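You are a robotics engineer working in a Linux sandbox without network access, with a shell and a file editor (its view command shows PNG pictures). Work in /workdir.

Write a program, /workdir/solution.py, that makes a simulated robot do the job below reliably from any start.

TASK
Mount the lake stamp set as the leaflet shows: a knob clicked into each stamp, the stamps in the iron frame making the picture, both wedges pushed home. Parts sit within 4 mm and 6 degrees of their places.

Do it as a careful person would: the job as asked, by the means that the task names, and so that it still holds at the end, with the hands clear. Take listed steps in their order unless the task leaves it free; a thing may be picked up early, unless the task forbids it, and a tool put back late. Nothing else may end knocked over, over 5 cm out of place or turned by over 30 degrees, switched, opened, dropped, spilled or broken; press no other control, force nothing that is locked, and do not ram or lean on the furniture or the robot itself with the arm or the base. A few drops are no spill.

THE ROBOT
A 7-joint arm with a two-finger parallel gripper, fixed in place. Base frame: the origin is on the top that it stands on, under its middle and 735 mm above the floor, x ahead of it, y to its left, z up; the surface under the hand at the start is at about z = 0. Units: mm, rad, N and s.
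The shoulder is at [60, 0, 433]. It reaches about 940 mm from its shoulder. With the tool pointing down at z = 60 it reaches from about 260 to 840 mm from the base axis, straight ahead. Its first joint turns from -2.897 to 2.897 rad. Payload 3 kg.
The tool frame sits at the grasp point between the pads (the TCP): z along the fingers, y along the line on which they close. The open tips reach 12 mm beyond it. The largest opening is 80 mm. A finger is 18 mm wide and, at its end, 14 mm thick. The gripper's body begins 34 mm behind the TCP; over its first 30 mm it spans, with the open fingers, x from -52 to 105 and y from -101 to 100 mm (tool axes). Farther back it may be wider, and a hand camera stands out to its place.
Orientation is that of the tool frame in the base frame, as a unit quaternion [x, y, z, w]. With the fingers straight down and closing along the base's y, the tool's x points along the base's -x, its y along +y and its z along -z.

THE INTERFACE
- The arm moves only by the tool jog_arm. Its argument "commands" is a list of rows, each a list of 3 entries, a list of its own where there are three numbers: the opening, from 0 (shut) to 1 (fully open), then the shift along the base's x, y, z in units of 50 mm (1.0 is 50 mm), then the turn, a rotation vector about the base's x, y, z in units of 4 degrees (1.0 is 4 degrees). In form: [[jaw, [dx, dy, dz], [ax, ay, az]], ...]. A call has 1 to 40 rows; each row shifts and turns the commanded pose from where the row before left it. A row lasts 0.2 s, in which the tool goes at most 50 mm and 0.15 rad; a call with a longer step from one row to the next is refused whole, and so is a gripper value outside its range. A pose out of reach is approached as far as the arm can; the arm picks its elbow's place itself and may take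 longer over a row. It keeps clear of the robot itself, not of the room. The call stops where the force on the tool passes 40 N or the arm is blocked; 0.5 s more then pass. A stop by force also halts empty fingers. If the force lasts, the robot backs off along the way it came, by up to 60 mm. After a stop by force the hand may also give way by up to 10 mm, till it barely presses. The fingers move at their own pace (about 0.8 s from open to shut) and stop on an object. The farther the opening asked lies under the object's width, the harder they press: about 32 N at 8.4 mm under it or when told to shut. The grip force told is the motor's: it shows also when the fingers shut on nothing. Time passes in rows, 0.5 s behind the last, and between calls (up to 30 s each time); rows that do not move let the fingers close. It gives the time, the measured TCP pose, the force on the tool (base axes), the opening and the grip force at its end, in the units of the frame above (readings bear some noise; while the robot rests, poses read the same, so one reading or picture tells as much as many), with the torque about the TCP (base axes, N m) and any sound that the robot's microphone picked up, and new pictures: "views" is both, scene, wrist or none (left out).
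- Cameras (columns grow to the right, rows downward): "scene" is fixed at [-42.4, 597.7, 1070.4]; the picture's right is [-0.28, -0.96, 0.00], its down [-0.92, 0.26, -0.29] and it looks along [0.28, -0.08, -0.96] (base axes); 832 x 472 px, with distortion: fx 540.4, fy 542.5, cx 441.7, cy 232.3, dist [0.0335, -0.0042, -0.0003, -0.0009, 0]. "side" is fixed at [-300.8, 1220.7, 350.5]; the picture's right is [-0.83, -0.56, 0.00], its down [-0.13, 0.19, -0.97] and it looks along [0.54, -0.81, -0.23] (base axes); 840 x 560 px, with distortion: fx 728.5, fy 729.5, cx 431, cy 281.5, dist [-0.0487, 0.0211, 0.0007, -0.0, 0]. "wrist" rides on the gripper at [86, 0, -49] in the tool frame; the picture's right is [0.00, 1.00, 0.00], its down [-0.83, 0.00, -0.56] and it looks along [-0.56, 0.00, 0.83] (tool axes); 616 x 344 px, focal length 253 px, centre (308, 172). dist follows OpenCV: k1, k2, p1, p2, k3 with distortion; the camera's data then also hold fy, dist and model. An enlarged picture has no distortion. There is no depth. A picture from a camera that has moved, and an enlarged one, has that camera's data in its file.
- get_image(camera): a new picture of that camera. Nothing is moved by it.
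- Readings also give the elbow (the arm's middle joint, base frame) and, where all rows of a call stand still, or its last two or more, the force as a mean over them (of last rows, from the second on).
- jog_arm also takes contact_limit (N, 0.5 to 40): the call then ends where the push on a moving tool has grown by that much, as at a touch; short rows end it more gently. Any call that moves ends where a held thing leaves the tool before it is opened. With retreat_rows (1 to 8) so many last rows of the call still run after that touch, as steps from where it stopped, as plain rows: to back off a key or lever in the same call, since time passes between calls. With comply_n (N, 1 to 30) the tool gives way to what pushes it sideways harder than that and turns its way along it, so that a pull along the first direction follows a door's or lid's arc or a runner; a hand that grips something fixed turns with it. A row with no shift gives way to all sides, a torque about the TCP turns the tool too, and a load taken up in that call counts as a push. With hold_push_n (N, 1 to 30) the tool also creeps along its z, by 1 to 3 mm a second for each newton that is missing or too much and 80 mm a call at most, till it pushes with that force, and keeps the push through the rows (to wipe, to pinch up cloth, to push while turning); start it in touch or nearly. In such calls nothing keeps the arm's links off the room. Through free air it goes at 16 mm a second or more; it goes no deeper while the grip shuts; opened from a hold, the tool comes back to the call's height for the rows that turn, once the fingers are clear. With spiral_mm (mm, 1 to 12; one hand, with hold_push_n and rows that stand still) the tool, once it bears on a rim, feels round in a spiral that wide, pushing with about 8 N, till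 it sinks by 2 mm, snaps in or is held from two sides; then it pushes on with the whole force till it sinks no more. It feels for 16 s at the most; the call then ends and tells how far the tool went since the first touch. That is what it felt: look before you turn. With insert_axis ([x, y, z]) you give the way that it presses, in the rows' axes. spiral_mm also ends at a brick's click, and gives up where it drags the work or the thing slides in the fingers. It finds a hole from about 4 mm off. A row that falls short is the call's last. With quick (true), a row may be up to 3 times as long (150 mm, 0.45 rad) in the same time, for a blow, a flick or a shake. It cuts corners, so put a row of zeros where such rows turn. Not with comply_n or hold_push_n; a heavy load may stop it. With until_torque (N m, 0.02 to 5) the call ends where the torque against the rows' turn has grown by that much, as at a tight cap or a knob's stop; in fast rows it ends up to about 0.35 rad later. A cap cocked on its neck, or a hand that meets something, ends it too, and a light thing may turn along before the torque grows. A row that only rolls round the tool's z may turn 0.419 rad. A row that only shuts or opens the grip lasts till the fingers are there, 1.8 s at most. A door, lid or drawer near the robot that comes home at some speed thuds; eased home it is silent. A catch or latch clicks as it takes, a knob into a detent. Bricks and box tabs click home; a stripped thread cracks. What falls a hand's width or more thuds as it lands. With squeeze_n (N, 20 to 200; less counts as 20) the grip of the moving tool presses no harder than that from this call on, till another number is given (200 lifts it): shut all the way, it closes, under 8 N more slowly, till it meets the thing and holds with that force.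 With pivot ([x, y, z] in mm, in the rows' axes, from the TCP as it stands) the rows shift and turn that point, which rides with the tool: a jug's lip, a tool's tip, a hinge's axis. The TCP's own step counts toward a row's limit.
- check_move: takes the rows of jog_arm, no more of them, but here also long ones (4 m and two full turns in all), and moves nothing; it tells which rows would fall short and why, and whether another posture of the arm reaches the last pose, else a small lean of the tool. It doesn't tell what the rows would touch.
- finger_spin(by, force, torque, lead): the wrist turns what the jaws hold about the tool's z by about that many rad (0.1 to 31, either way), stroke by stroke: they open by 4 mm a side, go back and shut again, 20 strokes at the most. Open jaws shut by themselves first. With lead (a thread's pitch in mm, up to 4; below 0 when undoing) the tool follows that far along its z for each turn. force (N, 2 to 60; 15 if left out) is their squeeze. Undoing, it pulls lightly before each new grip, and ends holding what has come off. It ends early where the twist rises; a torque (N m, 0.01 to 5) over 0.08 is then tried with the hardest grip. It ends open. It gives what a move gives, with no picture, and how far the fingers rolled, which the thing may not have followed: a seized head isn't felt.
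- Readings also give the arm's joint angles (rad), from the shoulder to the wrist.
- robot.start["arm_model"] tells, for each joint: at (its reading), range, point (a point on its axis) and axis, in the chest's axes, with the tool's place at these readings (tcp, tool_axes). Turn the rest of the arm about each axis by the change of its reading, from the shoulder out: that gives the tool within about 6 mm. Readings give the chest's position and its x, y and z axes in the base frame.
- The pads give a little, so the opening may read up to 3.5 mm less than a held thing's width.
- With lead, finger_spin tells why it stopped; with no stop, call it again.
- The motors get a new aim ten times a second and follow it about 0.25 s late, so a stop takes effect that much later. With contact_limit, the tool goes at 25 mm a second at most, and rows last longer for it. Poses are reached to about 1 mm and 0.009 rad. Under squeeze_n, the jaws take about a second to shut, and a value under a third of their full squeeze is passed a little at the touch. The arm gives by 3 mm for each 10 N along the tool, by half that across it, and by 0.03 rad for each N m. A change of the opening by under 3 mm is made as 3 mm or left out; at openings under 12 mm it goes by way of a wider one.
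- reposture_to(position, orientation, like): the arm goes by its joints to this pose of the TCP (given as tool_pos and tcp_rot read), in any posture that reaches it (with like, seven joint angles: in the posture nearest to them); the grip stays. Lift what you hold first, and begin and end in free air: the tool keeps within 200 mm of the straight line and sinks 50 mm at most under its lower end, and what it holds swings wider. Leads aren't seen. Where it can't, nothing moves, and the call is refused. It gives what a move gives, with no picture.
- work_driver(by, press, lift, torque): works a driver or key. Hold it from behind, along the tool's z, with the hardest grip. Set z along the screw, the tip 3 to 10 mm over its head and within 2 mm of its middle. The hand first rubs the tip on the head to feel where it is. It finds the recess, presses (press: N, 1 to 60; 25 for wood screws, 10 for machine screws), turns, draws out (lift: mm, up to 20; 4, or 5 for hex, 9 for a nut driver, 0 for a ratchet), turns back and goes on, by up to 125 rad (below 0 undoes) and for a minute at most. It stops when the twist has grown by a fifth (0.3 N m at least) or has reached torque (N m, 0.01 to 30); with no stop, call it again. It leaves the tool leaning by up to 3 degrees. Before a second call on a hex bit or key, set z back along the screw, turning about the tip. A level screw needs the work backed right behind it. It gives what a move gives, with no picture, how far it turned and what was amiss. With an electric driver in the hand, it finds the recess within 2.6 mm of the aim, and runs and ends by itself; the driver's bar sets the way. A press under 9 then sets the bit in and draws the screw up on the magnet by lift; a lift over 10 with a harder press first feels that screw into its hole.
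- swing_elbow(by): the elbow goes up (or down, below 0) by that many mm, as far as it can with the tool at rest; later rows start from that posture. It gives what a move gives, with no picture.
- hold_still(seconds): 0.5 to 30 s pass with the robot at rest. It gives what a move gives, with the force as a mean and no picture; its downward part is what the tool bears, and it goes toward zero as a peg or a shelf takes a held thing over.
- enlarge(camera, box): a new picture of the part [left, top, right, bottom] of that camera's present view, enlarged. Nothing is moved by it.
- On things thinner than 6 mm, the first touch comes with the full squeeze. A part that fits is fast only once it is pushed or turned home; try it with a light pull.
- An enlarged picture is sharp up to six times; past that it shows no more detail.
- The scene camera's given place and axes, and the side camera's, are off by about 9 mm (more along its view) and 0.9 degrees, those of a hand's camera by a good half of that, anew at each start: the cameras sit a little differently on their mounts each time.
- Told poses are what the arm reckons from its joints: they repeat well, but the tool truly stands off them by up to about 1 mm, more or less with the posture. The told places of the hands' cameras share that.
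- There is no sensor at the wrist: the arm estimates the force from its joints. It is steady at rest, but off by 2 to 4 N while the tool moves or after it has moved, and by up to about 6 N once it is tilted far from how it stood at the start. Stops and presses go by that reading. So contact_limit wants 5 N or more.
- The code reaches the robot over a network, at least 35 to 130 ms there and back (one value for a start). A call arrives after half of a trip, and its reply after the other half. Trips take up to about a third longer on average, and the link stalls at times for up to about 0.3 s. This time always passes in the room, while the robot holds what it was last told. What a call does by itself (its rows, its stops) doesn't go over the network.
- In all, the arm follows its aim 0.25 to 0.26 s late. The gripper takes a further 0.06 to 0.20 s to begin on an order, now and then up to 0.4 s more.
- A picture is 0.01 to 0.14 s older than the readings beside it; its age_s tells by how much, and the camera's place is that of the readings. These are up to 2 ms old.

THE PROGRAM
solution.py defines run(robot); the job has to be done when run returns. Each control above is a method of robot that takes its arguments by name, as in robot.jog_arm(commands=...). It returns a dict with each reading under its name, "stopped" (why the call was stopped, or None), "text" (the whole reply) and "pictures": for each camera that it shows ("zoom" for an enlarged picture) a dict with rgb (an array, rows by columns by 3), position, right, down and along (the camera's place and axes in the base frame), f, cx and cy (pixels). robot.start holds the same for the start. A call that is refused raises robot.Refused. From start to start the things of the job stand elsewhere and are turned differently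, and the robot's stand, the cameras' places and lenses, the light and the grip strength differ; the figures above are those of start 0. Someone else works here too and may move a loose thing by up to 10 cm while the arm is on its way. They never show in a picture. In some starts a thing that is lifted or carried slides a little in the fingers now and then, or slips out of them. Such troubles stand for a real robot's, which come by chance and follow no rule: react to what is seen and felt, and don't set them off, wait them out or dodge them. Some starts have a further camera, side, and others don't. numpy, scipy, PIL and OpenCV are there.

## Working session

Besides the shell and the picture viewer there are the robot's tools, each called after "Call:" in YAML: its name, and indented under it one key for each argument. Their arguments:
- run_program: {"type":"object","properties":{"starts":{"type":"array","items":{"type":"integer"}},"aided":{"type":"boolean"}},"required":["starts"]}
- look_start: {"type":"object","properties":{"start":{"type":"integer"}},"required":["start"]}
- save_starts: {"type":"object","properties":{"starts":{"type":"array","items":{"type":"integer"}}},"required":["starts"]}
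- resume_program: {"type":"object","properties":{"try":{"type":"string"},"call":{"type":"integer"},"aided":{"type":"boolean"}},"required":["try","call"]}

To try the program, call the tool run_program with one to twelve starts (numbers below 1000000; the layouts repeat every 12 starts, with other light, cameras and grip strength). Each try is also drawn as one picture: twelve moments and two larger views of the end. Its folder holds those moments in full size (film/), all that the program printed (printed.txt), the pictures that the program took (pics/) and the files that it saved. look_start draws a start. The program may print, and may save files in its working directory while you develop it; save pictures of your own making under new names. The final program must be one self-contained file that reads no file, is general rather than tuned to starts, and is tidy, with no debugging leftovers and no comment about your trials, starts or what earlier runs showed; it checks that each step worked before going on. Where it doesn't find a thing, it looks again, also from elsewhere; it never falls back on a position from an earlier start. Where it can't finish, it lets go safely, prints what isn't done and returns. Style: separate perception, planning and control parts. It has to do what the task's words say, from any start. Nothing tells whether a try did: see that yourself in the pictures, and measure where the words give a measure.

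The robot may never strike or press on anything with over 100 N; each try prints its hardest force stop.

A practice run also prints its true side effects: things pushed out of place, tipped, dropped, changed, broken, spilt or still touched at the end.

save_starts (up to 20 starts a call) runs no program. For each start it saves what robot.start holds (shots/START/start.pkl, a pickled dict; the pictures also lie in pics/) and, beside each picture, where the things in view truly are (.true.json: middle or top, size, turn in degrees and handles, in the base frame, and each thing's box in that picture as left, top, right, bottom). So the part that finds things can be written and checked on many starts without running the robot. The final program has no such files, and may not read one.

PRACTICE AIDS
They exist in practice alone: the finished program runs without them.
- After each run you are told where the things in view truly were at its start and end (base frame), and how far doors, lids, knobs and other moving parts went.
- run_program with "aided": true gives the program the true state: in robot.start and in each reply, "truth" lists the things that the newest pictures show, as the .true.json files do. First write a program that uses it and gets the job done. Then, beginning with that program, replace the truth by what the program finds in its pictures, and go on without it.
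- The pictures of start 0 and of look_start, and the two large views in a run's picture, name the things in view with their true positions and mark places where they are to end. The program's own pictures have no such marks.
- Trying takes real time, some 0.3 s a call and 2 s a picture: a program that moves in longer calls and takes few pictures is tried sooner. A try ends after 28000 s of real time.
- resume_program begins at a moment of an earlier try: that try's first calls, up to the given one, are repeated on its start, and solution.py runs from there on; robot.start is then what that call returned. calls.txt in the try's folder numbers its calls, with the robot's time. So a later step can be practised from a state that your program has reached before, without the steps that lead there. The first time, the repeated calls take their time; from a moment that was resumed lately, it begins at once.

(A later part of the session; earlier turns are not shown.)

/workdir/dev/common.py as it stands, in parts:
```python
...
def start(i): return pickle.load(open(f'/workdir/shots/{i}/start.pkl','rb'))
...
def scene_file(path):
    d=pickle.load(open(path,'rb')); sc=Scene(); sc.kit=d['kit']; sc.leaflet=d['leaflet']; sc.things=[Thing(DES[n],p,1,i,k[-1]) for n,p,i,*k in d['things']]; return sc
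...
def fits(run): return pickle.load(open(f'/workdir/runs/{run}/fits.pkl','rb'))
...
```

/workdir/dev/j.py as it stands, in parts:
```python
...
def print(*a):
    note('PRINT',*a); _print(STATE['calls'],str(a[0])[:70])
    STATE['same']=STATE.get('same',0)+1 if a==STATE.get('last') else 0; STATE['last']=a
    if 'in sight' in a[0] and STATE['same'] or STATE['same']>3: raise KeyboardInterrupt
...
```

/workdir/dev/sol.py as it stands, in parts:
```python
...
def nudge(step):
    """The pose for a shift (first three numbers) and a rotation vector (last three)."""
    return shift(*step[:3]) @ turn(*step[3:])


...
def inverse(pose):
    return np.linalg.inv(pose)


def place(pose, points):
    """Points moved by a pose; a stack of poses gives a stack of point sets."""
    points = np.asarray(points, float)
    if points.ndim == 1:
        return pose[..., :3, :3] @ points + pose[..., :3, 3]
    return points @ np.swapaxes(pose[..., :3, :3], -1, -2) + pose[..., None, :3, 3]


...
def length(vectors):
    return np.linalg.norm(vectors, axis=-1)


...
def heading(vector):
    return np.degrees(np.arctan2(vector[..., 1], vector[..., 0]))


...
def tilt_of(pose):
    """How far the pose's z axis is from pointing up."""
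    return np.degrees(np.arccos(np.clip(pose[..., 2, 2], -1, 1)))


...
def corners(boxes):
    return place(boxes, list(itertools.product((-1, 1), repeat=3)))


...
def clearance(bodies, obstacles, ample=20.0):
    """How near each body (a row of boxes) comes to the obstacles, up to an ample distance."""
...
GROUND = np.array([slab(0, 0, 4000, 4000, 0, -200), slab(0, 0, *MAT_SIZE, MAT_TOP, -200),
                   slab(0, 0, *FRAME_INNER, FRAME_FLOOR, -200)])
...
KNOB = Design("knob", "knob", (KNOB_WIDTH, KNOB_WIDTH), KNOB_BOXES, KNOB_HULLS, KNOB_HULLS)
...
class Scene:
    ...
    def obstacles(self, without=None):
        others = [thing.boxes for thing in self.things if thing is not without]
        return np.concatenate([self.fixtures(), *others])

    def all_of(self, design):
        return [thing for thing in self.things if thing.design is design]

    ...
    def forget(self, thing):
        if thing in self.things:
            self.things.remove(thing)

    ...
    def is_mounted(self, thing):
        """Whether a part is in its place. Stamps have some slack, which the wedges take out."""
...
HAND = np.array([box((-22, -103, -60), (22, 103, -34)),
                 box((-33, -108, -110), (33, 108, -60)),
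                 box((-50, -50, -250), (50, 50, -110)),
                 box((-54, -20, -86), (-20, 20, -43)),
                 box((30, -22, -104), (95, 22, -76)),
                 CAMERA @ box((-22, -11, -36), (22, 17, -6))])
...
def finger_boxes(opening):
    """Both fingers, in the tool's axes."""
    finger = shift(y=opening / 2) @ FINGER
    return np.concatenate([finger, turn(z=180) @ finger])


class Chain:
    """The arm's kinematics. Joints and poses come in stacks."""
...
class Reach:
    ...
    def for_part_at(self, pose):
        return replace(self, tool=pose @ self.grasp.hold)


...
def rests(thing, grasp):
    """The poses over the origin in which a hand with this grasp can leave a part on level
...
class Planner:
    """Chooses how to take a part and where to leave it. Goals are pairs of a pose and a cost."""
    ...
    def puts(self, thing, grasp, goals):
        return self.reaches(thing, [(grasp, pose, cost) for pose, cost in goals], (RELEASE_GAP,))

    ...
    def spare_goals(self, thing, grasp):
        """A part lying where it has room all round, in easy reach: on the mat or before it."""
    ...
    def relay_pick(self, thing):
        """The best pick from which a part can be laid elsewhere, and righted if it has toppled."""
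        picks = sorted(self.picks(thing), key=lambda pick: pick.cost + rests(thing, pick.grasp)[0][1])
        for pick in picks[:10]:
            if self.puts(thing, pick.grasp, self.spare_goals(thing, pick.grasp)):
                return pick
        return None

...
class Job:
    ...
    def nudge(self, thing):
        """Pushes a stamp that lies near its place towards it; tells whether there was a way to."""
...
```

```bash
cd /workdir; cat src/00_head* src/10_kit*; cat runs/026_start35/printed.txt; tail -60 runs/026_start35/notes.txt | cut -c1-220
```

```text
"""Mount the lake stamp set in the order of its leaflet.

Row by row from the back, three stamps go into the iron frame and a knob is clicked into each;
then the short wedge and the long wedge are pushed home. A lying knob is first stood in a rack,
so that it can be taken from above. Lengths are in mm and angles in degrees, but for the arm's
joints. Poses are 4 x 4 matrices in the base frame unless their name or comment tells otherwise.
"""
import base64
import collections
import functools
import itertools
from dataclasses import dataclass, replace

import cv2
import numpy as np
from scipy.optimize import least_squares
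from scipy.spatial.transform import Rotation


class Setback(Exception):
    """A step has not worked; the job looks again and tries anew."""


# ======================================================================================
# Geometry
# ======================================================================================

def shift(x=0.0, y=0.0, z=0.0):
    pose = np.eye(4)
    pose[:3, 3] = x, y, z
    return pose


def turn(x=0.0, y=0.0, z=0.0):
    """The pose that turns by this rotation vector."""
    pose = np.eye(4)
    pose[:3, :3] = Rotation.from_rotvec([x, y, z], degrees=True).as_matrix()
    return pose


def nudge(step):
    """The pose for a shift (first three numbers) and a rotation vector (last three)."""
    return shift(*step[:3]) @ turn(*step[3:])


def moved(pose, offset):
    """The pose shifted along the base's axes."""
    return shift(*offset) @ pose


def inverse(pose):
    return np.linalg.inv(pose)


def place(pose, points):
    """Points moved by a pose; a stack of poses gives a stack of point sets."""
    points = np.asarray(points, float)
    if points.ndim == 1:
        return pose[..., :3, :3] @ points + pose[..., :3, 3]
    return points @ np.swapaxes(pose[..., :3, :3], -1, -2) + pose[..., None, :3, 3]


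def origin(pose):
    return pose[..., :3, 3]


def length(vectors):
    return np.linalg.norm(vectors, axis=-1)


def unit(vectors):
    return vectors / np.maximum(length(vectors), 1e-9)[..., None]


def turn_between(start, end):
    """The rotation vector, in base axes, that takes one pose to another."""
    change = end[..., :3, :3] @ np.swapaxes(start[..., :3, :3], -1, -2)
    return Rotation.from_matrix(change).as_rotvec(degrees=True)


def separation(first, second):
    """How far apart two poses are; a degree counts as a mm."""
    return length(origin(first) - origin(second)) + length(turn_between(first, second))


def heading(vector):
    return np.degrees(np.arctan2(vector[..., 1], vector[..., 0]))


def wrapped(angle):
    return (angle + 180) % 360 - 180


def tilt_of(pose):
    """How far the pose's z axis is from pointing up."""
    return np.degrees(np.arccos(np.clip(pose[..., 2, 2], -1, 1)))


def box(low, high):
    """A box, as the matrix that maps the cube from -1 to 1 on it."""
    low, high = np.array(low, float), np.array(high, float)
    return shift(*(low + high) / 2) @ np.diag([*np.abs(high - low) / 2, 1])


def slab(x, y, width, depth, top, bottom=0.0):
    return box((x - width / 2, y - depth / 2, bottom), (x + width / 2, y + depth / 2, top))


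def corners(boxes):
    return place(boxes, list(itertools.product((-1, 1), repeat=3)))


def gaps(first, second):
    """The least distance that parts two boxes, pair by pair; 0 or less where they meet."""
    ours, theirs = np.swapaxes(first[:, :3, :3], 1, 2), np.swapaxes(second[:, :3, :3], 1, 2)
    edges = np.concatenate([ours, theirs], 1)
    crossed = np.cross(ours[:, :, None], theirs[:, None]).reshape(-1, 9, 3)
    axes = unit(np.concatenate([edges, crossed], 1))
    apart = np.abs(axes @ (origin(first) - origin(second))[..., None])[..., 0]
    return (apart - np.abs(axes @ np.swapaxes(edges, 1, 2)).sum(2)).max(1)


def clearance(bodies, obstacles, ample=20.0):
    """How near each body (a row of boxes) comes to the obstacles, up to an ample distance."""
    ours, theirs = np.abs(bodies[..., :3, :3]).sum(-1), np.abs(obstacles[:, :3, :3]).sum(-1)
    apart = np.abs(origin(bodies)[:, :, None] - origin(obstacles)) - ours[:, :, None] - theirs
    body, part, obstacle = np.nonzero(apart.max(-1) < ample)
    nearest = np.full(len(bodies), ample)
    np.minimum.at(nearest, body, gaps(bodies[body, part], obstacles[obstacle]))
    return nearest


def lathe(profile, sides=20):
    """Points on a body of revolution about z, from (height, radius) pairs."""
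    angles = np.linspace(0, 2 * np.pi, sides, endpoint=False)
    return np.array([(r * np.cos(a), r * np.sin(a), z) for z, r in profile for a in angles])


DOWN = turn(y=180)
NO_BOXES = np.zeros((0, 4, 4))


# ======================================================================================
# The kit
# Its axes: origin on the table under the iron frame's middle, x to the picture's right,
# y towards the leaflet.
# ======================================================================================

MAT_SIZE, MAT_TOP = (680, 330), 6.0
FRAME_OUTER, FRAME_INNER, FRAME_MOUTH = (188.5, 142.3), (168.5, 122.5), (172.2, 125.8)
FRAME_TOP, FRAME_FLOOR, BRASS_WIDTH = 26.0, 11.0, 60.4
RACK_TOP = 18.0
RACKS = [slab(230, 60, 178, 24, RACK_TOP), slab(-215, 125, 228, 24, RACK_TOP)]
RACK_HOLES = [(155 + 50 * i, 60, RACK_TOP) for i in range(4)] + \
             [(-115 - 50 * i, 125, RACK_TOP) for i in range(5)]
WEDGE_STANDS = [slab(215, 128, 126, 22, 20), slab(0, -122, 181, 22, 20)]
FRAME_WALLS = [slab(side * 89.25, 0, 10, 142.5, FRAME_TOP) for side in (-1, 1)] + \
              [slab(0, side * 66.25, 188.5, 10, FRAME_TOP) for side in (-1, 1)]
FRAME_ROOM = slab(0, 0, *FRAME_OUTER, 80)
ROOM_WALL = slab(0, 440, 2400, 110, 1200)
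FIXTURES = np.array([*FRAME_WALLS, *RACKS, *WEDGE_STANDS, ROOM_WALL])
GROUND = np.array([slab(0, 0, 4000, 4000, 0, -200), slab(0, 0, *MAT_SIZE, MAT_TOP, -200),
                   slab(0, 0, *FRAME_INNER, FRAME_FLOOR, -200)])

# The leaflet stands behind the mat. Its axes: origin at the middle of its foot, z up its face.
LEAFLET_WIDTH, LEAFLET_LEAN = 420.0, turn(x=-27.7)
LEAFLET_REST = shift(0, 182, 0) @ LEAFLET_LEAN
LEAFLET = box((-LEAFLET_WIDTH / 2 - 2, -1, -10), (LEAFLET_WIDTH / 2 + 2, 150, 310))

# A stamp's axes: origin at its hole, in the top face; x and y as in the picture.
STAMP_HEIGHT = 20.0
STAMP_ROWS = [(35, {"treetop": 63, "cloud": 41, "bird": 53}),
              (45, {"trunk": 49, "hillside": 71, "peak": 37}),
              (31, {"ripple": 43, "shore": 67, "bay": 47})]

# A knob's axes: origin at the tip of its peg, z towards its head.
KNOB_LENGTH, KNOB_PEG, KNOB_HEAD, KNOB_WIDTH = 41.0, 10.0, 33.0, 17.0
KNOB_PROFILE = [(0, 2.5), (1.3, 3.75), (9.9, 3.75), (10, 6), (13, 6), (19, 5), (27, 8.5), (38.5, 8.5),
                (40.3, 7), (41, 4.5)]
KNOB_SLOPE, KNOB_LYING_HEIGHT = 9.0, 7.4  # of its axis and its middle, as it lies on peg and head
SEATED = shift(z=-KNOB_PEG)  # a knob in the axes of the hole that it stands in

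# A wedge's axes: origin under the middle of its blade, x along it, z up its handle.
WEDGE_THICKNESS, WEDGE_BLADE, WEDGE_HEIGHT, WEDGE_HANDLE = 8.0, 24.0, 66.0, 28.0


@dataclass(eq=False)
class Design:
    """What a part is like, and its pose in the kit's axes once it is mounted."""
    name: str
    kind: str
    size: tuple
    boxes: np.ndarray
    hulls: list  # the points of each of its convex parts
    painted: list  # the same for what has its one strong colour: of a stamp, the red rubber
    home: np.ndarray = None

    @property
    def title(self):
        return self.kind if self.name == self.kind else f"{self.name} {self.kind}"


def stamp_designs():
    designs, back = {}, FRAME_INNER[1] / 2 - 0.5
    for depth, row in STAMP_ROWS:
        left = -FRAME_INNER[0] / 2 + 0.5
        for name, width in row.items():
            home = shift(left + width / 2, back - depth / 2, FRAME_FLOOR + STAMP_HEIGHT)
            boxes = np.array([slab(0, 0, width, depth, 0, -STAMP_HEIGHT)])
            rubber = corners(np.array([slab(0, 0, width - 3, depth - 3, 1 - STAMP_HEIGHT, -STAMP_HEIGHT)]))
            designs[name] = Design(name, "stamp", (width, depth), boxes, corners(boxes), rubber, home)
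            left += width + 1
        back -= depth + 1
    return designs


def wedge_design(name, span, home):
    boxes = np.array([slab(0, 0, span, WEDGE_THICKNESS, WEDGE_BLADE),
                      slab(0, 0, WEDGE_HANDLE, WEDGE_THICKNESS, WEDGE_HEIGHT, WEDGE_BLADE)])
    return Design(name, "wedge", (span, WEDGE_THICKNESS), boxes, corners(boxes), corners(boxes), home)


STAMPS = stamp_designs()
KNOB_HULLS = [lathe(KNOB_PROFILE[:3]), lathe(KNOB_PROFILE[3:6]), lathe(KNOB_PROFILE[5:])]
KNOB_BOXES = np.array([slab(0, 0, 7.5, 7.5, 10), slab(0, 0, 12, 12, 23, 10), slab(0, 0, 17, 17, 41, 23)])
KNOB = Design("knob", "knob", (KNOB_WIDTH, KNOB_WIDTH), KNOB_BOXES, KNOB_HULLS, KNOB_HULLS)
WEDGES = {"short": wedge_design("short", 112, shift(80, 4.2, FRAME_FLOOR) @ turn(z=90)),
          "long": wedge_design("long", 167, shift(0, -57, FRAME_FLOOR))}
WEDGE_RESTS = {"short": shift(215, 128, MAT_TOP), "long": shift(0, -122, MAT_TOP)}


@dataclass(eq=False)
class Thing:
    """A part where it was last seen, and how well it matched the pictures there."""
    design: Design
    pose: np.ndarray
    match: float = 0.0
    inspected: bool = False  # seen from close by
    knobbed: bool = False  # of a stamp: its knob has clicked in

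    @property
    def boxes(self):
        own = self.pose @ self.design.boxes
        return np.concatenate([own, self.knob.boxes]) if self.knobbed else own

    @property
    def knob(self):
        return Thing(KNOB, self.pose @ SEATED)

    @property
    def hulls(self):
        return [place(self.pose, hull) for hull in self.design.hulls]

    @property
    def painted(self):
        return [place(self.pose, hull) for hull in self.design.painted]

    @property
    def middle(self):
        points = corners(self.design.boxes).reshape(-1, 3)
        return place(self.pose, (points.min(0) + points.max(0)) / 2)


def ground_height(kit, point):
    """The height of the table, the mat or the frame's floor under a point."""
    local = place(inverse(GROUND) @ inverse(kit), point)
    return max(place(kit @ top, (0, 0, 1))[2] for top in GROUND[(np.abs(local[:, :2]) < 1).all(1)])


def lying_knob(x, y, ground, yaw, slope=KNOB_SLOPE):
    """The pose of a knob whose middle lies over a point; the yaw runs from its peg to its head."""
    height = np.interp(slope, (0, KNOB_SLOPE), (KNOB_WIDTH / 2, KNOB_LYING_HEIGHT))
    return shift(x, y, ground + height) @ turn(z=yaw) @ turn(y=90 - slope) @ shift(z=-KNOB_LENGTH / 2)
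777 shore knob: the knob cannot be put there as it is held
778 shore knob: the knob cannot be put there as it is held
779 shore knob: the knob cannot be put there as it is held
780 shore knob: the knob cannot be put there as it is held
781 shore knob: the knob cannot be put there as it is held
 736 1404.4 ===== ripple knob
 736 1404.4 scene 26
 736 1404.4 grip knob cost 0.8 open 31.0 tilt 45
 740 1413.1   fit check knob m0.88 at [-176.1 -119.4   13.4] tilt 81.0 moved [ 0.7 -0.2 -0. ] 0.5 #149
 740 1413.1 feel  
 742 1418.3    feel -> 1.1 f [ 0.   0.9 -2.1] w 31.4
 743 1419.5   hold w 16.0 of 17.0
 744 1421.1 stand
 746 1426.2 feel  
 748 1431.5    feel -> 1.0 f [-0.8  1.7  1.9] w 15.8
 750 1434.3 grip knob cost 0.8 open 31.0 tilt 0
 754 1439.0   fit check knob m0.84 at [-265.7  123.6   28.5] tilt 0.0 moved [-0.5  1.4 -0. ] 1.9 #150
 754 1439.0 feel  
 756 1444.2    feel -> 0.5 f [-0.3  1.3  0.2] w 30.8
 757 1445.3   hold w 16.0 of 17.0
 758 1447.0 click_knob ripple
 761 1450.3   fit check ripple m0.96 at [-61.6 -37.5  21. ] tilt 0.0 moved [-0.3 -0.3 -0. ] 0.1 err [-0.7  0.9  0.5] tt 0 #151
 761 1450.3 feel  
 763 1455.9    feel -> 1.8 f [-1.2  1.5  5.8] w 16.0
 763 1455.9 press 
 766 1458.9   ! jog_arm None heard snap f [-2.2, 1.2, 14.4] w 16.0 at [-62.5 -36.4  58.2]
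 767 1459.9    press -> True z 58.4 f [-0.2  3.6  7.5]
 769 1463.1 ===== shore knob
 769 1463.1 scene 27
 769 1463.1 relay knob
 769 1463.1 grip knob cost 5.6 open 51.6 tilt 0
 773 1473.5   fit check knob m0.85 at [118.2  56.4  13.3] tilt 81.0 moved [ 0.3  0.8 -0.1] 0.3 #152
 773 1473.5 feel  
 775 1478.7    feel -> 0.1 f [-1.   2.1  1.1] w 52.0
 776 1480.1   hold w 40.0 of 41.6
 777 1481.7 lay_down
 777 1481.7   SETBACK in lay_down the knob cannot be put there as it is held
 777 1481.7   SETBACK in relay the knob cannot be put there as it is held
 777 1481.7 PRINT shore knob: the knob cannot be put there as it is held
 777 1481.7 ===== shore knob
 778 1483.0 lay_down
 778 1483.0   SETBACK in lay_down the knob cannot be put there as it is held
 778 1483.0 PRINT shore knob: the knob cannot be put there as it is held
 778 1483.0 ===== shore knob
 779 1484.2 lay_down
 779 1484.2   SETBACK in lay_down the knob cannot be put there as it is held
 779 1484.2 PRINT shore knob: the knob cannot be put there as it is held
 779 1484.2 ===== shore knob
 780 1485.4 lay_down
 780 1485.4   SETBACK in lay_down the knob cannot be put there as it is held
 780 1485.4 PRINT shore knob: the knob cannot be put there as it is held
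 780 1485.4 ===== shore knob
 781 1486.7 lay_down
 781 1486.7   SETBACK in lay_down the knob cannot be put there as it is held
 781 1486.7 PRINT shore knob: the knob cannot be put there as it is held
 781 1486.7 final treetop [ 0.4 -0.3 -0. ] [-0.  -0.  -0.1]
 781 1486.7 final cloud [-0.7  0.9  0. ] [ 0.   0.  -0.2]
 781 1486.7 final bird [-1.1  0.2  0. ] [-0.   0.  -0.5]
 781 1486.7 final trunk [-1.5  1.8 -0. ] [-0.  -0.   0.1]
 781 1486.7 final hillside [-1.  -0.6  0. ] [ 0.   0.  -0.2]
 781 1486.7 final peak [-0.2  0.3 -0. ] [0.  0.  0.3]
 781 1486.7 final ripple [ 0.6 -0.7 -0. ] [-0.  0. -0.]
 781 1486.7 final shore [-0.2  0.3 -0. ] [0.  0.  0.3]
 781 1486.7 final bay [-0.1 -1.5  0. ] [-0.   0.   0.1]
 781 1486.7 wall 1517 cpu 125 {'w_get_image': 15, 'w_jog_arm': 1104, 'w_check_move': 60, 'w_enlarge': 118}
```

```bash
cd /workdir; cat dev/common.py; cat dev/why2.py; cat dev/plan.py; cat dev/build.py; cat dev/ed.py; cat src/40_arm* src/42_routes*
```

```text
import sys,pickle,glob,json,time
from sol import *
np.set_printoptions(precision=2,suppress=True,linewidth=170)
def start(i): return pickle.load(open(f'/workdir/shots/{i}/start.pkl','rb'))
def truth(i):
    seen={}
    for f in glob.glob(f'/workdir/shots/{i}/pics/*.true.json'):
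        for t in json.load(open(f))['things']: seen[(t['name'],tuple(t['centre']))]=t
    return list(seen.values())
def true_kit(i):
    w=[t for t in truth(i%12) if t['name']=='long wedge'][0]
    return shift(*w['centre'][:2])@turn(z=w['yaw'])@shift(0,122)
def draw(im,view,solids,col=(255,0,255),k=1):
    for s in solids:
        h=cv2.convexHull(view.project(s).astype('f4')); cv2.polylines(im,[np.round(((h+.5)*k-.5)*16).astype('i4')],True,col,1,cv2.LINE_AA,4)
def tile(ims,n,name='/workdir/dev/a.png',w=None):
    if w: ims=[cv2.resize(i,(w,int(w*ims[0].shape[0]/ims[0].shape[1])),interpolation=cv2.INTER_AREA) for i in ims]
    ims=list(ims)
    while len(ims)%n: ims.append(ims[0]*0)
    cv2.imwrite(name,np.vstack([np.hstack(ims[k:k+n]) for k in range(0,len(ims),n)])[...,::-1].clip(0,255).astype('u1'))
RUNS={0:'010_start0',6:'010_start6',**{i:f'011_start{i}' for i in (13,14,15,16,17,19,20,21,22,23)}}
def log(i): return pickle.load(open(f'/workdir/runs/{RUNS[i]}/log.pkl','rb'))
DES={**STAMPS,**WEDGES,'knob':KNOB}
def scene_of(i):
    kit,th=pickle.load(open('/workdir/dev/scenes.pkl','rb'))[i]; sc=Scene(); sc.kit=kit; sc.things=[Thing(DES[n],p,m) for n,p,m in th]; return sc
def wire(im,v,b,col=(255,0,255),k=1):
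    c=corners(b)
    for i in range(8):
        for j in range(i):
            if bin(i^j).count('1')==1:
                p=np.linspace(c[i],c[j],60); ok=((p-origin(v.pose))@v.pose[:3,2])>20; u=v.project(p)[ok]
                if len(u)>1: cv2.polylines(im,[np.round(((u+.5)*k-.5)*16).clip(-1e6,1e6).astype('i4')],False,col,1,cv2.LINE_AA,4)
def scene_file(path):
    d=pickle.load(open(path,'rb')); sc=Scene(); sc.kit=d['kit']; sc.leaflet=d['leaflet']; sc.things=[Thing(DES[n],p,1,i,k[-1]) for n,p,i,*k in d['things']]; return sc
def scene_of(i): return scene_file(f'/workdir/runs/012_start{i}/scene.pkl')
def fits(run): return pickle.load(open(f'/workdir/runs/{run}/fits.pkl','rb'))
def views(e): return [View(dict(v,rgb=cv2.imdecode(v['jpg'],1)),v['pose'],v['screens'].astype(float)) for v in e['views']]
def others(e): return [Thing(DES[n],p) for n,p in e['others']]
def overlay(e,pose=None,guess=False):
    out=[]
    for v in views(e):
        im=v.rgb.astype('u1').copy()
        if guess: draw(im,v,Thing(DES[e['name']],e['guess']).hulls,(255,255,255))
        draw(im,v,Thing(DES[e['name']],e['pose'] if pose is None else pose).hulls,(0,255,255)); cv2.putText(im,'%s %s %.2f'%(e['who'],e['name'],e['match']),(5,22),0,.8,(255,255,0),2); out.append(im)
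    return out
from common import *
import collections
NAMES=['st0','st1','st2','st3']+['wall']*4+['rackR','rackL','standS','standL','room','leaflet']
def why(i,xy,keep=False,sc=None):
    sc=sc or scene_of(i); pl=Planner(Chain(start(i)),sc); ik=inverse(sc.kit)
    for k in sc.all_of(KNOB):
        if abs(tilt_of(k.pose)-82)<6: k.pose=lying_knob(*k.middle[:2],ground_height(sc.kit,k.middle),heading(k.pose[:3,2]))
    t=min(sc.all_of(KNOB),key=lambda k:length(place(ik,k.middle)[:2]-xy))
    sc.things=[t]+[o for o in sc.things if o is not t and (o.design.kind=='wedge' or keep and o.design is KNOB)]
    G=knob_grasps(t); tools=np.array([t.pose@g.hold for g in G]); ob=sc.obstacles(t)
    F=tools[:,None]@np.array([finger_boxes(g.width+3.5) for g in G]); H=tools[:,None]@HAND
    f=clearance(F,ob,1)>.7; h=clearance(H,ob,1)>.7; g=(clearance(F,sc.kit@GROUND,1)>.3)&(clearance(H,sc.kit@GROUND,1)>.3); q,s=pl.chain.solve(tools); r=np.isfinite(s)
    P=pl.picks(t)
    print(i,place(ik,t.middle).round(1),'yaw',heading((ik@t.pose)[:3,2]).round(),len(G),'f',f.sum(),'h',h.sum(),'g',g.sum(),'ik',r.sum(),'fg',(f&g).sum(),'fh',(f&h).sum(),'fgh',(f&g&h).sum(),'+ik',(f&g&h&r).sum(),'picks',len(P),[len(pl.puts(t,p.grasp,pl.spare_goals(t,p.grasp))) for p in P[:3]])
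    c=collections.Counter()
    for j in np.flatnonzero(f&g&r):
        for a,hb in enumerate(H[j]):
            d=gaps(np.repeat(hb[None],len(ob),0),ob)
            for b in np.flatnonzero(d<.7): c[a,NAMES[b] if b<len(NAMES) else int(b)]+=1
    print('   ',c.most_common(6))
if __name__=='__main__':
    why(14,(247,181)); why(15,(256,108)); why(16,(-228,96),1); why(16,(-272,91),1)
from common import *
for i in [int(a) for a in sys.argv[1:]] or (0,13,14,15,16,17,6,19,20,21,22,23):
    sc=scene_of(i); pl=Planner(Chain(start(i)),sc); out=[]; t0=time.time()
    for k in sc.all_of(KNOB):
        if abs(tilt_of(k.pose)-82)<6: k.pose=lying_knob(*k.middle[:2],ground_height(sc.kit,k.middle),heading(k.pose[:3,2]))
    for _,row in STAMP_ROWS:
        for n in row:
            t=sc.all_of(STAMPS[n])[0]; g=pl.stamp_goals(t.design); d=pl.direct_pick(t,g); p=d or pl.relay_pick(t)
            out.append('' if d else n[:4]+('%.0f'%p.cost if p else 'NONE'))
            t.pose=sc.kit@t.design.home
        for n in row:
            if not sc.all_of(KNOB): continue
            k=min(sc.all_of(KNOB),key=pl.effort); d=pl.direct_pick(k,pl.rack_goals(k)); p=d or pl.relay_pick(k)
            ask=lambda p:np.degrees(np.arcsin(abs(p.tool[:3,1]@k.pose[:3,2])))
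            out.append('D' if d else ('r%.0f/%.0f/%.0f'%(p.cost,ask(p),p.grasp.width) if p else 'NONE'+str(place(inverse(sc.kit),k.middle)[:2].round()))); sc.forget(k); sc.all_of(STAMPS[n])[0].knobbed=True
    print(i,' '.join(o for o in out if o),[len(pl.picks(sc.all_of(w)[0],2)) for w in WEDGES.values()],round(time.time()-t0),flush=True)
import glob,sys,os
os.chdir('/workdir')
src=''.join(open(f).read() for f in sorted(glob.glob('src/*.py'))).rstrip()+'\n'
open('dev/sol.py','w').write(src)
if len(sys.argv)>1:
    open('solution.py','w').write(src+''.join('\n\n'+open('dev/'+a).read() for a in sys.argv[1:] if a!='final'))
import os; os.chdir('/workdir')
def sub(f,a,b,n=1):
    f=f if '/' in f else [os.path.join('src',x) for x in os.listdir('src') if x.startswith(f)][0]
    s=open(f).read(); assert a in s,(f,a); open(f,'w').write(s.replace(a,b,n))
def between(f,a,b,new):
    f=f if '/' in f else [os.path.join('src',x) for x in os.listdir('src') if x.startswith(f)][0]
    s=open(f).read(); i=s.index(a); j=s.index(b,i) if b else len(s); open(f,'w').write(s[:i]+new+s[j:])


# ======================================================================================
# Planning: the robot's shape and reach
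# ======================================================================================

FULL_OPENING, FINGER_TIP = 80.0, 12.0
CAMERA = shift(86, 0, -49) @ turn(y=-34.3) @ turn(z=90)
HAND = np.array([box((-22, -103, -60), (22, 103, -34)),
                 box((-33, -108, -110), (33, 108, -60)),
                 box((-50, -50, -250), (50, 50, -110)),
                 box((-54, -20, -86), (-20, 20, -43)),
                 box((30, -22, -104), (95, 22, -76)),
                 CAMERA @ box((-22, -11, -36), (22, 17, -6))])
FINGER = np.array([box((-9, 0, -6), (9, 14.4, FINGER_TIP)),
                   box((-10.5, 0, -20), (10.5, 21, -6)),
                   box((-11, 0, -34), (11, 27, -20))])
WRIST = box((-60, -60, -60), (60, 60, 60))
ROBOT_STAND = np.array([box((-200, -131, 58), (149, 219, 101)),
                        box((-200, -131, 0), (149, 150, 58)),
                        box((-40, -85, 0), (138, 85, 520)),
                        box((-215, 130, 0), (-105, 240, 1200))])


def finger_boxes(opening):
    """Both fingers, in the tool's axes."""
    finger = shift(y=opening / 2) @ FINGER
    return np.concatenate([finger, turn(z=180) @ finger])


class Chain:
    """The arm's kinematics. Joints and poses come in stacks."""

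    REST = np.array([0, 0.3, 0, 2.0, 0, 0.84, 0])
    PULL = np.array([0, 0, 0.3, 0, 0.1, 0, 0])
    STRETCHED = 0.6

    def __init__(self, start):
        model = start["arm_model"]
        chest, tool = shift(*start["chest position"]), shift(*model["tcp"])
        chest[:3, :3] = np.transpose(start["chest axes"])
        tool[:3, :3] = Rotation.from_matrix(np.transpose(model["tool_axes"])).as_matrix()
        self.tool, self.at = chest @ tool, np.array(model["at"])
        self.points = place(chest, model["point"])
        self.axes = unit(np.array(model["axis"]) @ chest[:3, :3].T)
        self.low, self.high = (np.array(model["range"]) + (0.08, -0.08)).T
        self.low[3] = self.STRETCHED

    def forward(self, joints):
        """The tool's poses, and each joint's point and axis."""
        link, points, axes = np.tile(np.eye(4), (len(joints), 1, 1)), [], []
        for point, axis, angle in zip(self.points, self.axes, (joints - self.at).T):
            points.append(place(link, point))
            axes.append(link[:, :3, :3] @ axis)
            step = np.tile(np.eye(4), (len(joints), 1, 1))
            step[:, :3, :3] = Rotation.from_rotvec(angle[:, None] * axis).as_matrix()
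            step[:, :3, 3] = point - step[:, :3, :3] @ point
            link = link @ step
        return link @ self.tool, np.stack(points, 1), np.stack(axes, 1)

    def first_guess(self, poses):
        joints = np.tile(self.REST, (len(poses), 1))
        joints[:, 0] = np.radians(heading(place(poses, (0, 0, -200)) - self.points[0]))
        spin = joints[:, 0] - np.radians(heading(poses[:, :3, 1]) - 90)
        middle = (self.low[6] + self.high[6]) / 2
        joints[:, 6] = middle + np.radians(wrapped(np.degrees(spin - middle)))
        return joints

    def solve(self, poses, joints=None):
        """Joints that reach these poses with the elbow high, and their strain (inf: too far)."""
        joints = self.first_guess(poses) if joints is None else joints
        for step in range(30):
            joints = np.clip(joints, self.low, self.high)
            tools, points, axes = self.forward(joints)
            miss = np.hstack([(origin(poses) - origin(tools)) / 300,
                              np.radians(turn_between(tools, poses))])
            if step == 29:
                break
            rates = np.concatenate([np.cross(axes, origin(tools)[:, None] - points) / 300, axes], 2)
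            pull = -joints * self.PULL * (step < 18)
            downhill = (rates @ miss[..., None])[..., 0]
            held = (joints <= self.low) & (downhill < 0) | (joints >= self.high) & (downhill > 0)
            rates[held] = 0
            across = np.swapaxes(rates, 1, 2)
            wanted = miss[..., None] - across @ pull[..., None]
            change = pull + (rates @ np.linalg.solve(across @ rates + 2e-3 * np.eye(6), wanted))[..., 0]
            joints = joints + change / np.maximum(1, np.abs(change).max(1, keepdims=True) / 0.5)
        return joints, np.where(length(miss) < 0.004, self.strain(joints), np.inf)

    def strain(self, joints):
        """How awkward a posture is: near a joint's limit, or with the arm twisted."""
        room = np.minimum(joints - self.low, self.high - joints)
        return (np.maximum(0, 1 - room / 0.35) ** 2).sum(1) + joints[:, 2] ** 2 + 0.3 * joints[:, 4] ** 2

    def wrist_boxes(self, joints):
        boxes = np.tile(WRIST, (len(joints), 1, 1, 1))
        boxes[:, 0, :3, 3] = self.forward(joints)[1][:, 5]
        return boxes


# ======================================================================================
# Planning: routes and viewpoints
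# ======================================================================================

LOOSE_LAYER = slab(0, 0, 4000, 4000, 36)  # no route goes as low as the parts that lie about


def between(start, end, shares):
    """Poses on the straight way from one pose to another."""
    step, twist = origin(end) - origin(start), turn_between(start, end)
    poses = np.array([turn(*twist * share) @ start for share in shares])
    poses[:, :3, 3] = origin(start) + np.outer(shares, step)
    return poses


def subdivided(poses, stride=12.0, swing=5.0):
    fine = [poses[:1]]
    for start, end in zip(poses, poses[1:]):
        count = max(length(origin(end) - origin(start)) / stride, length(turn_between(start, end)) / swing)
        fine.append(between(start, end, np.linspace(0, 1, int(count) + 2)[1:]))
    return np.concatenate(fine)


def at_least(poses, height):
    raised = np.array(poses)
    raised[..., 2, 3] = np.maximum(raised[..., 2, 3], height)
    return raised


def is_clear(route, body, obstacles, margin=12):
    """Whether a body keeps a distance along a route, or at least as much as at its ends."""
    room = clearance(subdivided(route)[:, None] @ body, np.concatenate([obstacles, [LOOSE_LAYER]]), 30.0)
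    return room.min() >= min(margin, room[0], room[-1]) - 1


def routes(chain, start, joints, goal, body, obstacles):
    """Clear routes for the tool, the shortest first."""
    if length(origin(goal) - origin(start)) < 150 and length(turn_between(start, goal)) < 30:
        if is_clear(np.array([start, goal]), body, obstacles):
            yield [goal]
    end = chain.solve(goal[None])[0][0]
    count = max(np.abs(end - joints).max() / 0.125, length(origin(goal) - origin(start)) / 35)
    swing = chain.forward(np.linspace(joints, end, min(int(count), 28) + 2))[0]
    swing[0], swing[-1] = start, goal
    swing[:, 2, 3] = np.linspace(start[2, 3], goal[2, 3], len(swing))
    for height, margin in ((0, 25), (90, 25), (105, 25), (125, 25), (145, 12), (200, 12), (270, 12), (350, 12), (0, 12)):
        route = np.array([start, *at_least(swing, height), goal])
        if is_clear(route, body, obstacles, margin):
            yield list(route[1:])


def looking_at(target, distance, yaw, pitch):
    """The tool's pose in which the hand camera looks at a point."""
    tool = turn(z=yaw) @ DOWN @ turn(y=pitch)
    return moved(tool, target - place(tool @ CAMERA, (0, 0, distance)))


def easiest(chain, poses, costs, joints, body, obstacles):
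    """These poses by rising effort, without those that are out of reach or too tight."""
    ends, strain = chain.solve(poses)
    room = np.minimum(clearance(poses[:, None] @ body, obstacles),
                      clearance(chain.wrist_boxes(ends), obstacles))
    effort = np.where(room < 15, np.inf, costs + 1.5 * strain + 0.15 * np.abs(ends - joints).max(1))
    return poses[np.argsort(effort)[:np.isfinite(effort).sum()]]
```

```bash
cd /workdir/dev; python3 build.py; cat > t.py <<'E'
from common import *
sc=scene_file('/workdir/runs/026_start35/scene27.pkl'); pl=Planner(Chain(start(11)),sc); ik=inverse(sc.kit)
for t in sc.things:
    if not sc.is_mounted(t): print(t.design.name,place(ik,t.middle),heading((ik@t.pose)[:3,2]))
k=min(sc.all_of(KNOB),key=lambda k:length(place(ik,k.middle)[:2]-(118,56)))
p=pl.relay_pick(k); print(p.cost,p.grasp.width,p.opening)
print([ (round(c,2),tilt_of(r).round(1)) for r,c in rests(k,p.grasp)[:4]])
e=fits('026_start35')[152]; k.pose=e['pose']; p=p.for_part_at(k.pose); sc.forget(k)
rng=np.random.default_rng(0)
for i in range(8):
    tool=p.tool@nudge(rng.normal(size=6)*(.3,0,.3,.2,.2,.2))
    g=replace(p.grasp,hold=inverse(k.pose)@tool); goals=pl.spare_goals(k,g)
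    print(len(goals),len(pl.puts(k,g,goals)),len(pl.puts(k,p.grasp,goals)),[ (round(c,2),tilt_of(r).round(1),(r@g.hold)[2,3].round(1)) for r,c in rests(k,g)[:2]])
E
python3 t.py
```

```text
short [214.23 128.85  38.95] -111.38361481185365
long [   0.43 -121.82   39.  ] 107.7529105008698
knob [121.76   0.74  13.39] 87.15367098849713
knob [119.01  56.67  13.39] -53.568265458921445
5.632053981797265 41.59026272608378 51.59026272608378
[(np.float64(0.0), np.float64(81.0)), (np.float64(0.0), np.float64(81.0)), (np.float64(0.0), np.float64(81.0)), (np.float64(0.0), np.float64(81.0))]
268 255 249 [(np.float64(0.0), np.float64(81.0), np.float64(14.0)), (np.float64(0.0), np.float64(81.0), np.float64(14.0))]
266 195 0 [(np.float64(0.0), np.float64(80.9), np.float64(14.8)), (np.float64(0.01), np.float64(80.8), np.float64(14.1))]
267 195 0 [(np.float64(0.0), np.float64(81.1), np.float64(15.2)), (np.float64(0.01), np.float64(80.9), np.float64(14.9))]
268 254 251 [(np.float64(0.02), np.float64(81.3), np.float64(14.2)), (np.float64(0.02), np.float64(81.3), np.float64(14.2))]
266 195 0 [(np.float64(0.0), np.float64(81.0), np.float64(14.8)), (np.float64(0.01), np.float64(80.9), np.float64(14.1))]
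268 254 250 [(np.float64(0.01), np.float64(81.1), np.float64(14.3)), (np.float64(0.01), np.float64(81.1), np.float64(14.3))]
270 256 253 [(np.float64(0.02), np.float64(81.3), np.float64(13.9)), (np.float64(0.02), np.float64(81.3), np.float64(13.9))]
275 0 219 [(np.float64(0.0), np.float64(81.0), np.float64(13.8)), (np.float64(0.0), np.float64(81.0), np.float64(14.4))]
```

```bash
cd /workdir/dev; cat >> t.py <<'E'
opts=[(g,p_,c) for p_,c in goals]
tools=np.array([pose@g.hold for _,pose,_ in opts]); print(tools[0])
hands=tools[:,None]@np.concatenate([finger_boxes(g.width+5),HAND])
print(clearance(hands,sc.obstacles(k),1)[:10],clearance(hands,sc.kit@GROUND,1)[:10], corners(hands[0])[...,2].min(1), sc.kit[2], corners(sc.kit@GROUND)[...,2].max(1))
E
python3 t.py | tail -8
```

```text
268 254 250 [(np.float64(0.01), np.float64(81.1), np.float64(14.3)), (np.float64(0.01), np.float64(81.1), np.float64(14.3))]
270 256 253 [(np.float64(0.02), np.float64(81.3), np.float64(13.9)), (np.float64(0.02), np.float64(81.3), np.float64(13.9))]
275 0 219 [(np.float64(0.0), np.float64(81.0), np.float64(13.8)), (np.float64(0.0), np.float64(81.0), np.float64(14.4))]
[[  0.99  -0.     0.1  554.53]
 [ -0.    -1.     0.   297.32]
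 [  0.1   -0.    -0.99  20.34]
 [  0.     0.     0.     1.  ]]
[1 1 1 1 1 1 1 1 1 1] [0 0 0 0 0 0 0 0 0 0] [  7.46  25.21  39.08   7.46  25.21  39.08  51.85  76.56 124.51  57.46  99.06  78.13] [0.   0.   1.   0.51] [ 0.51  6.51 11.51]
```

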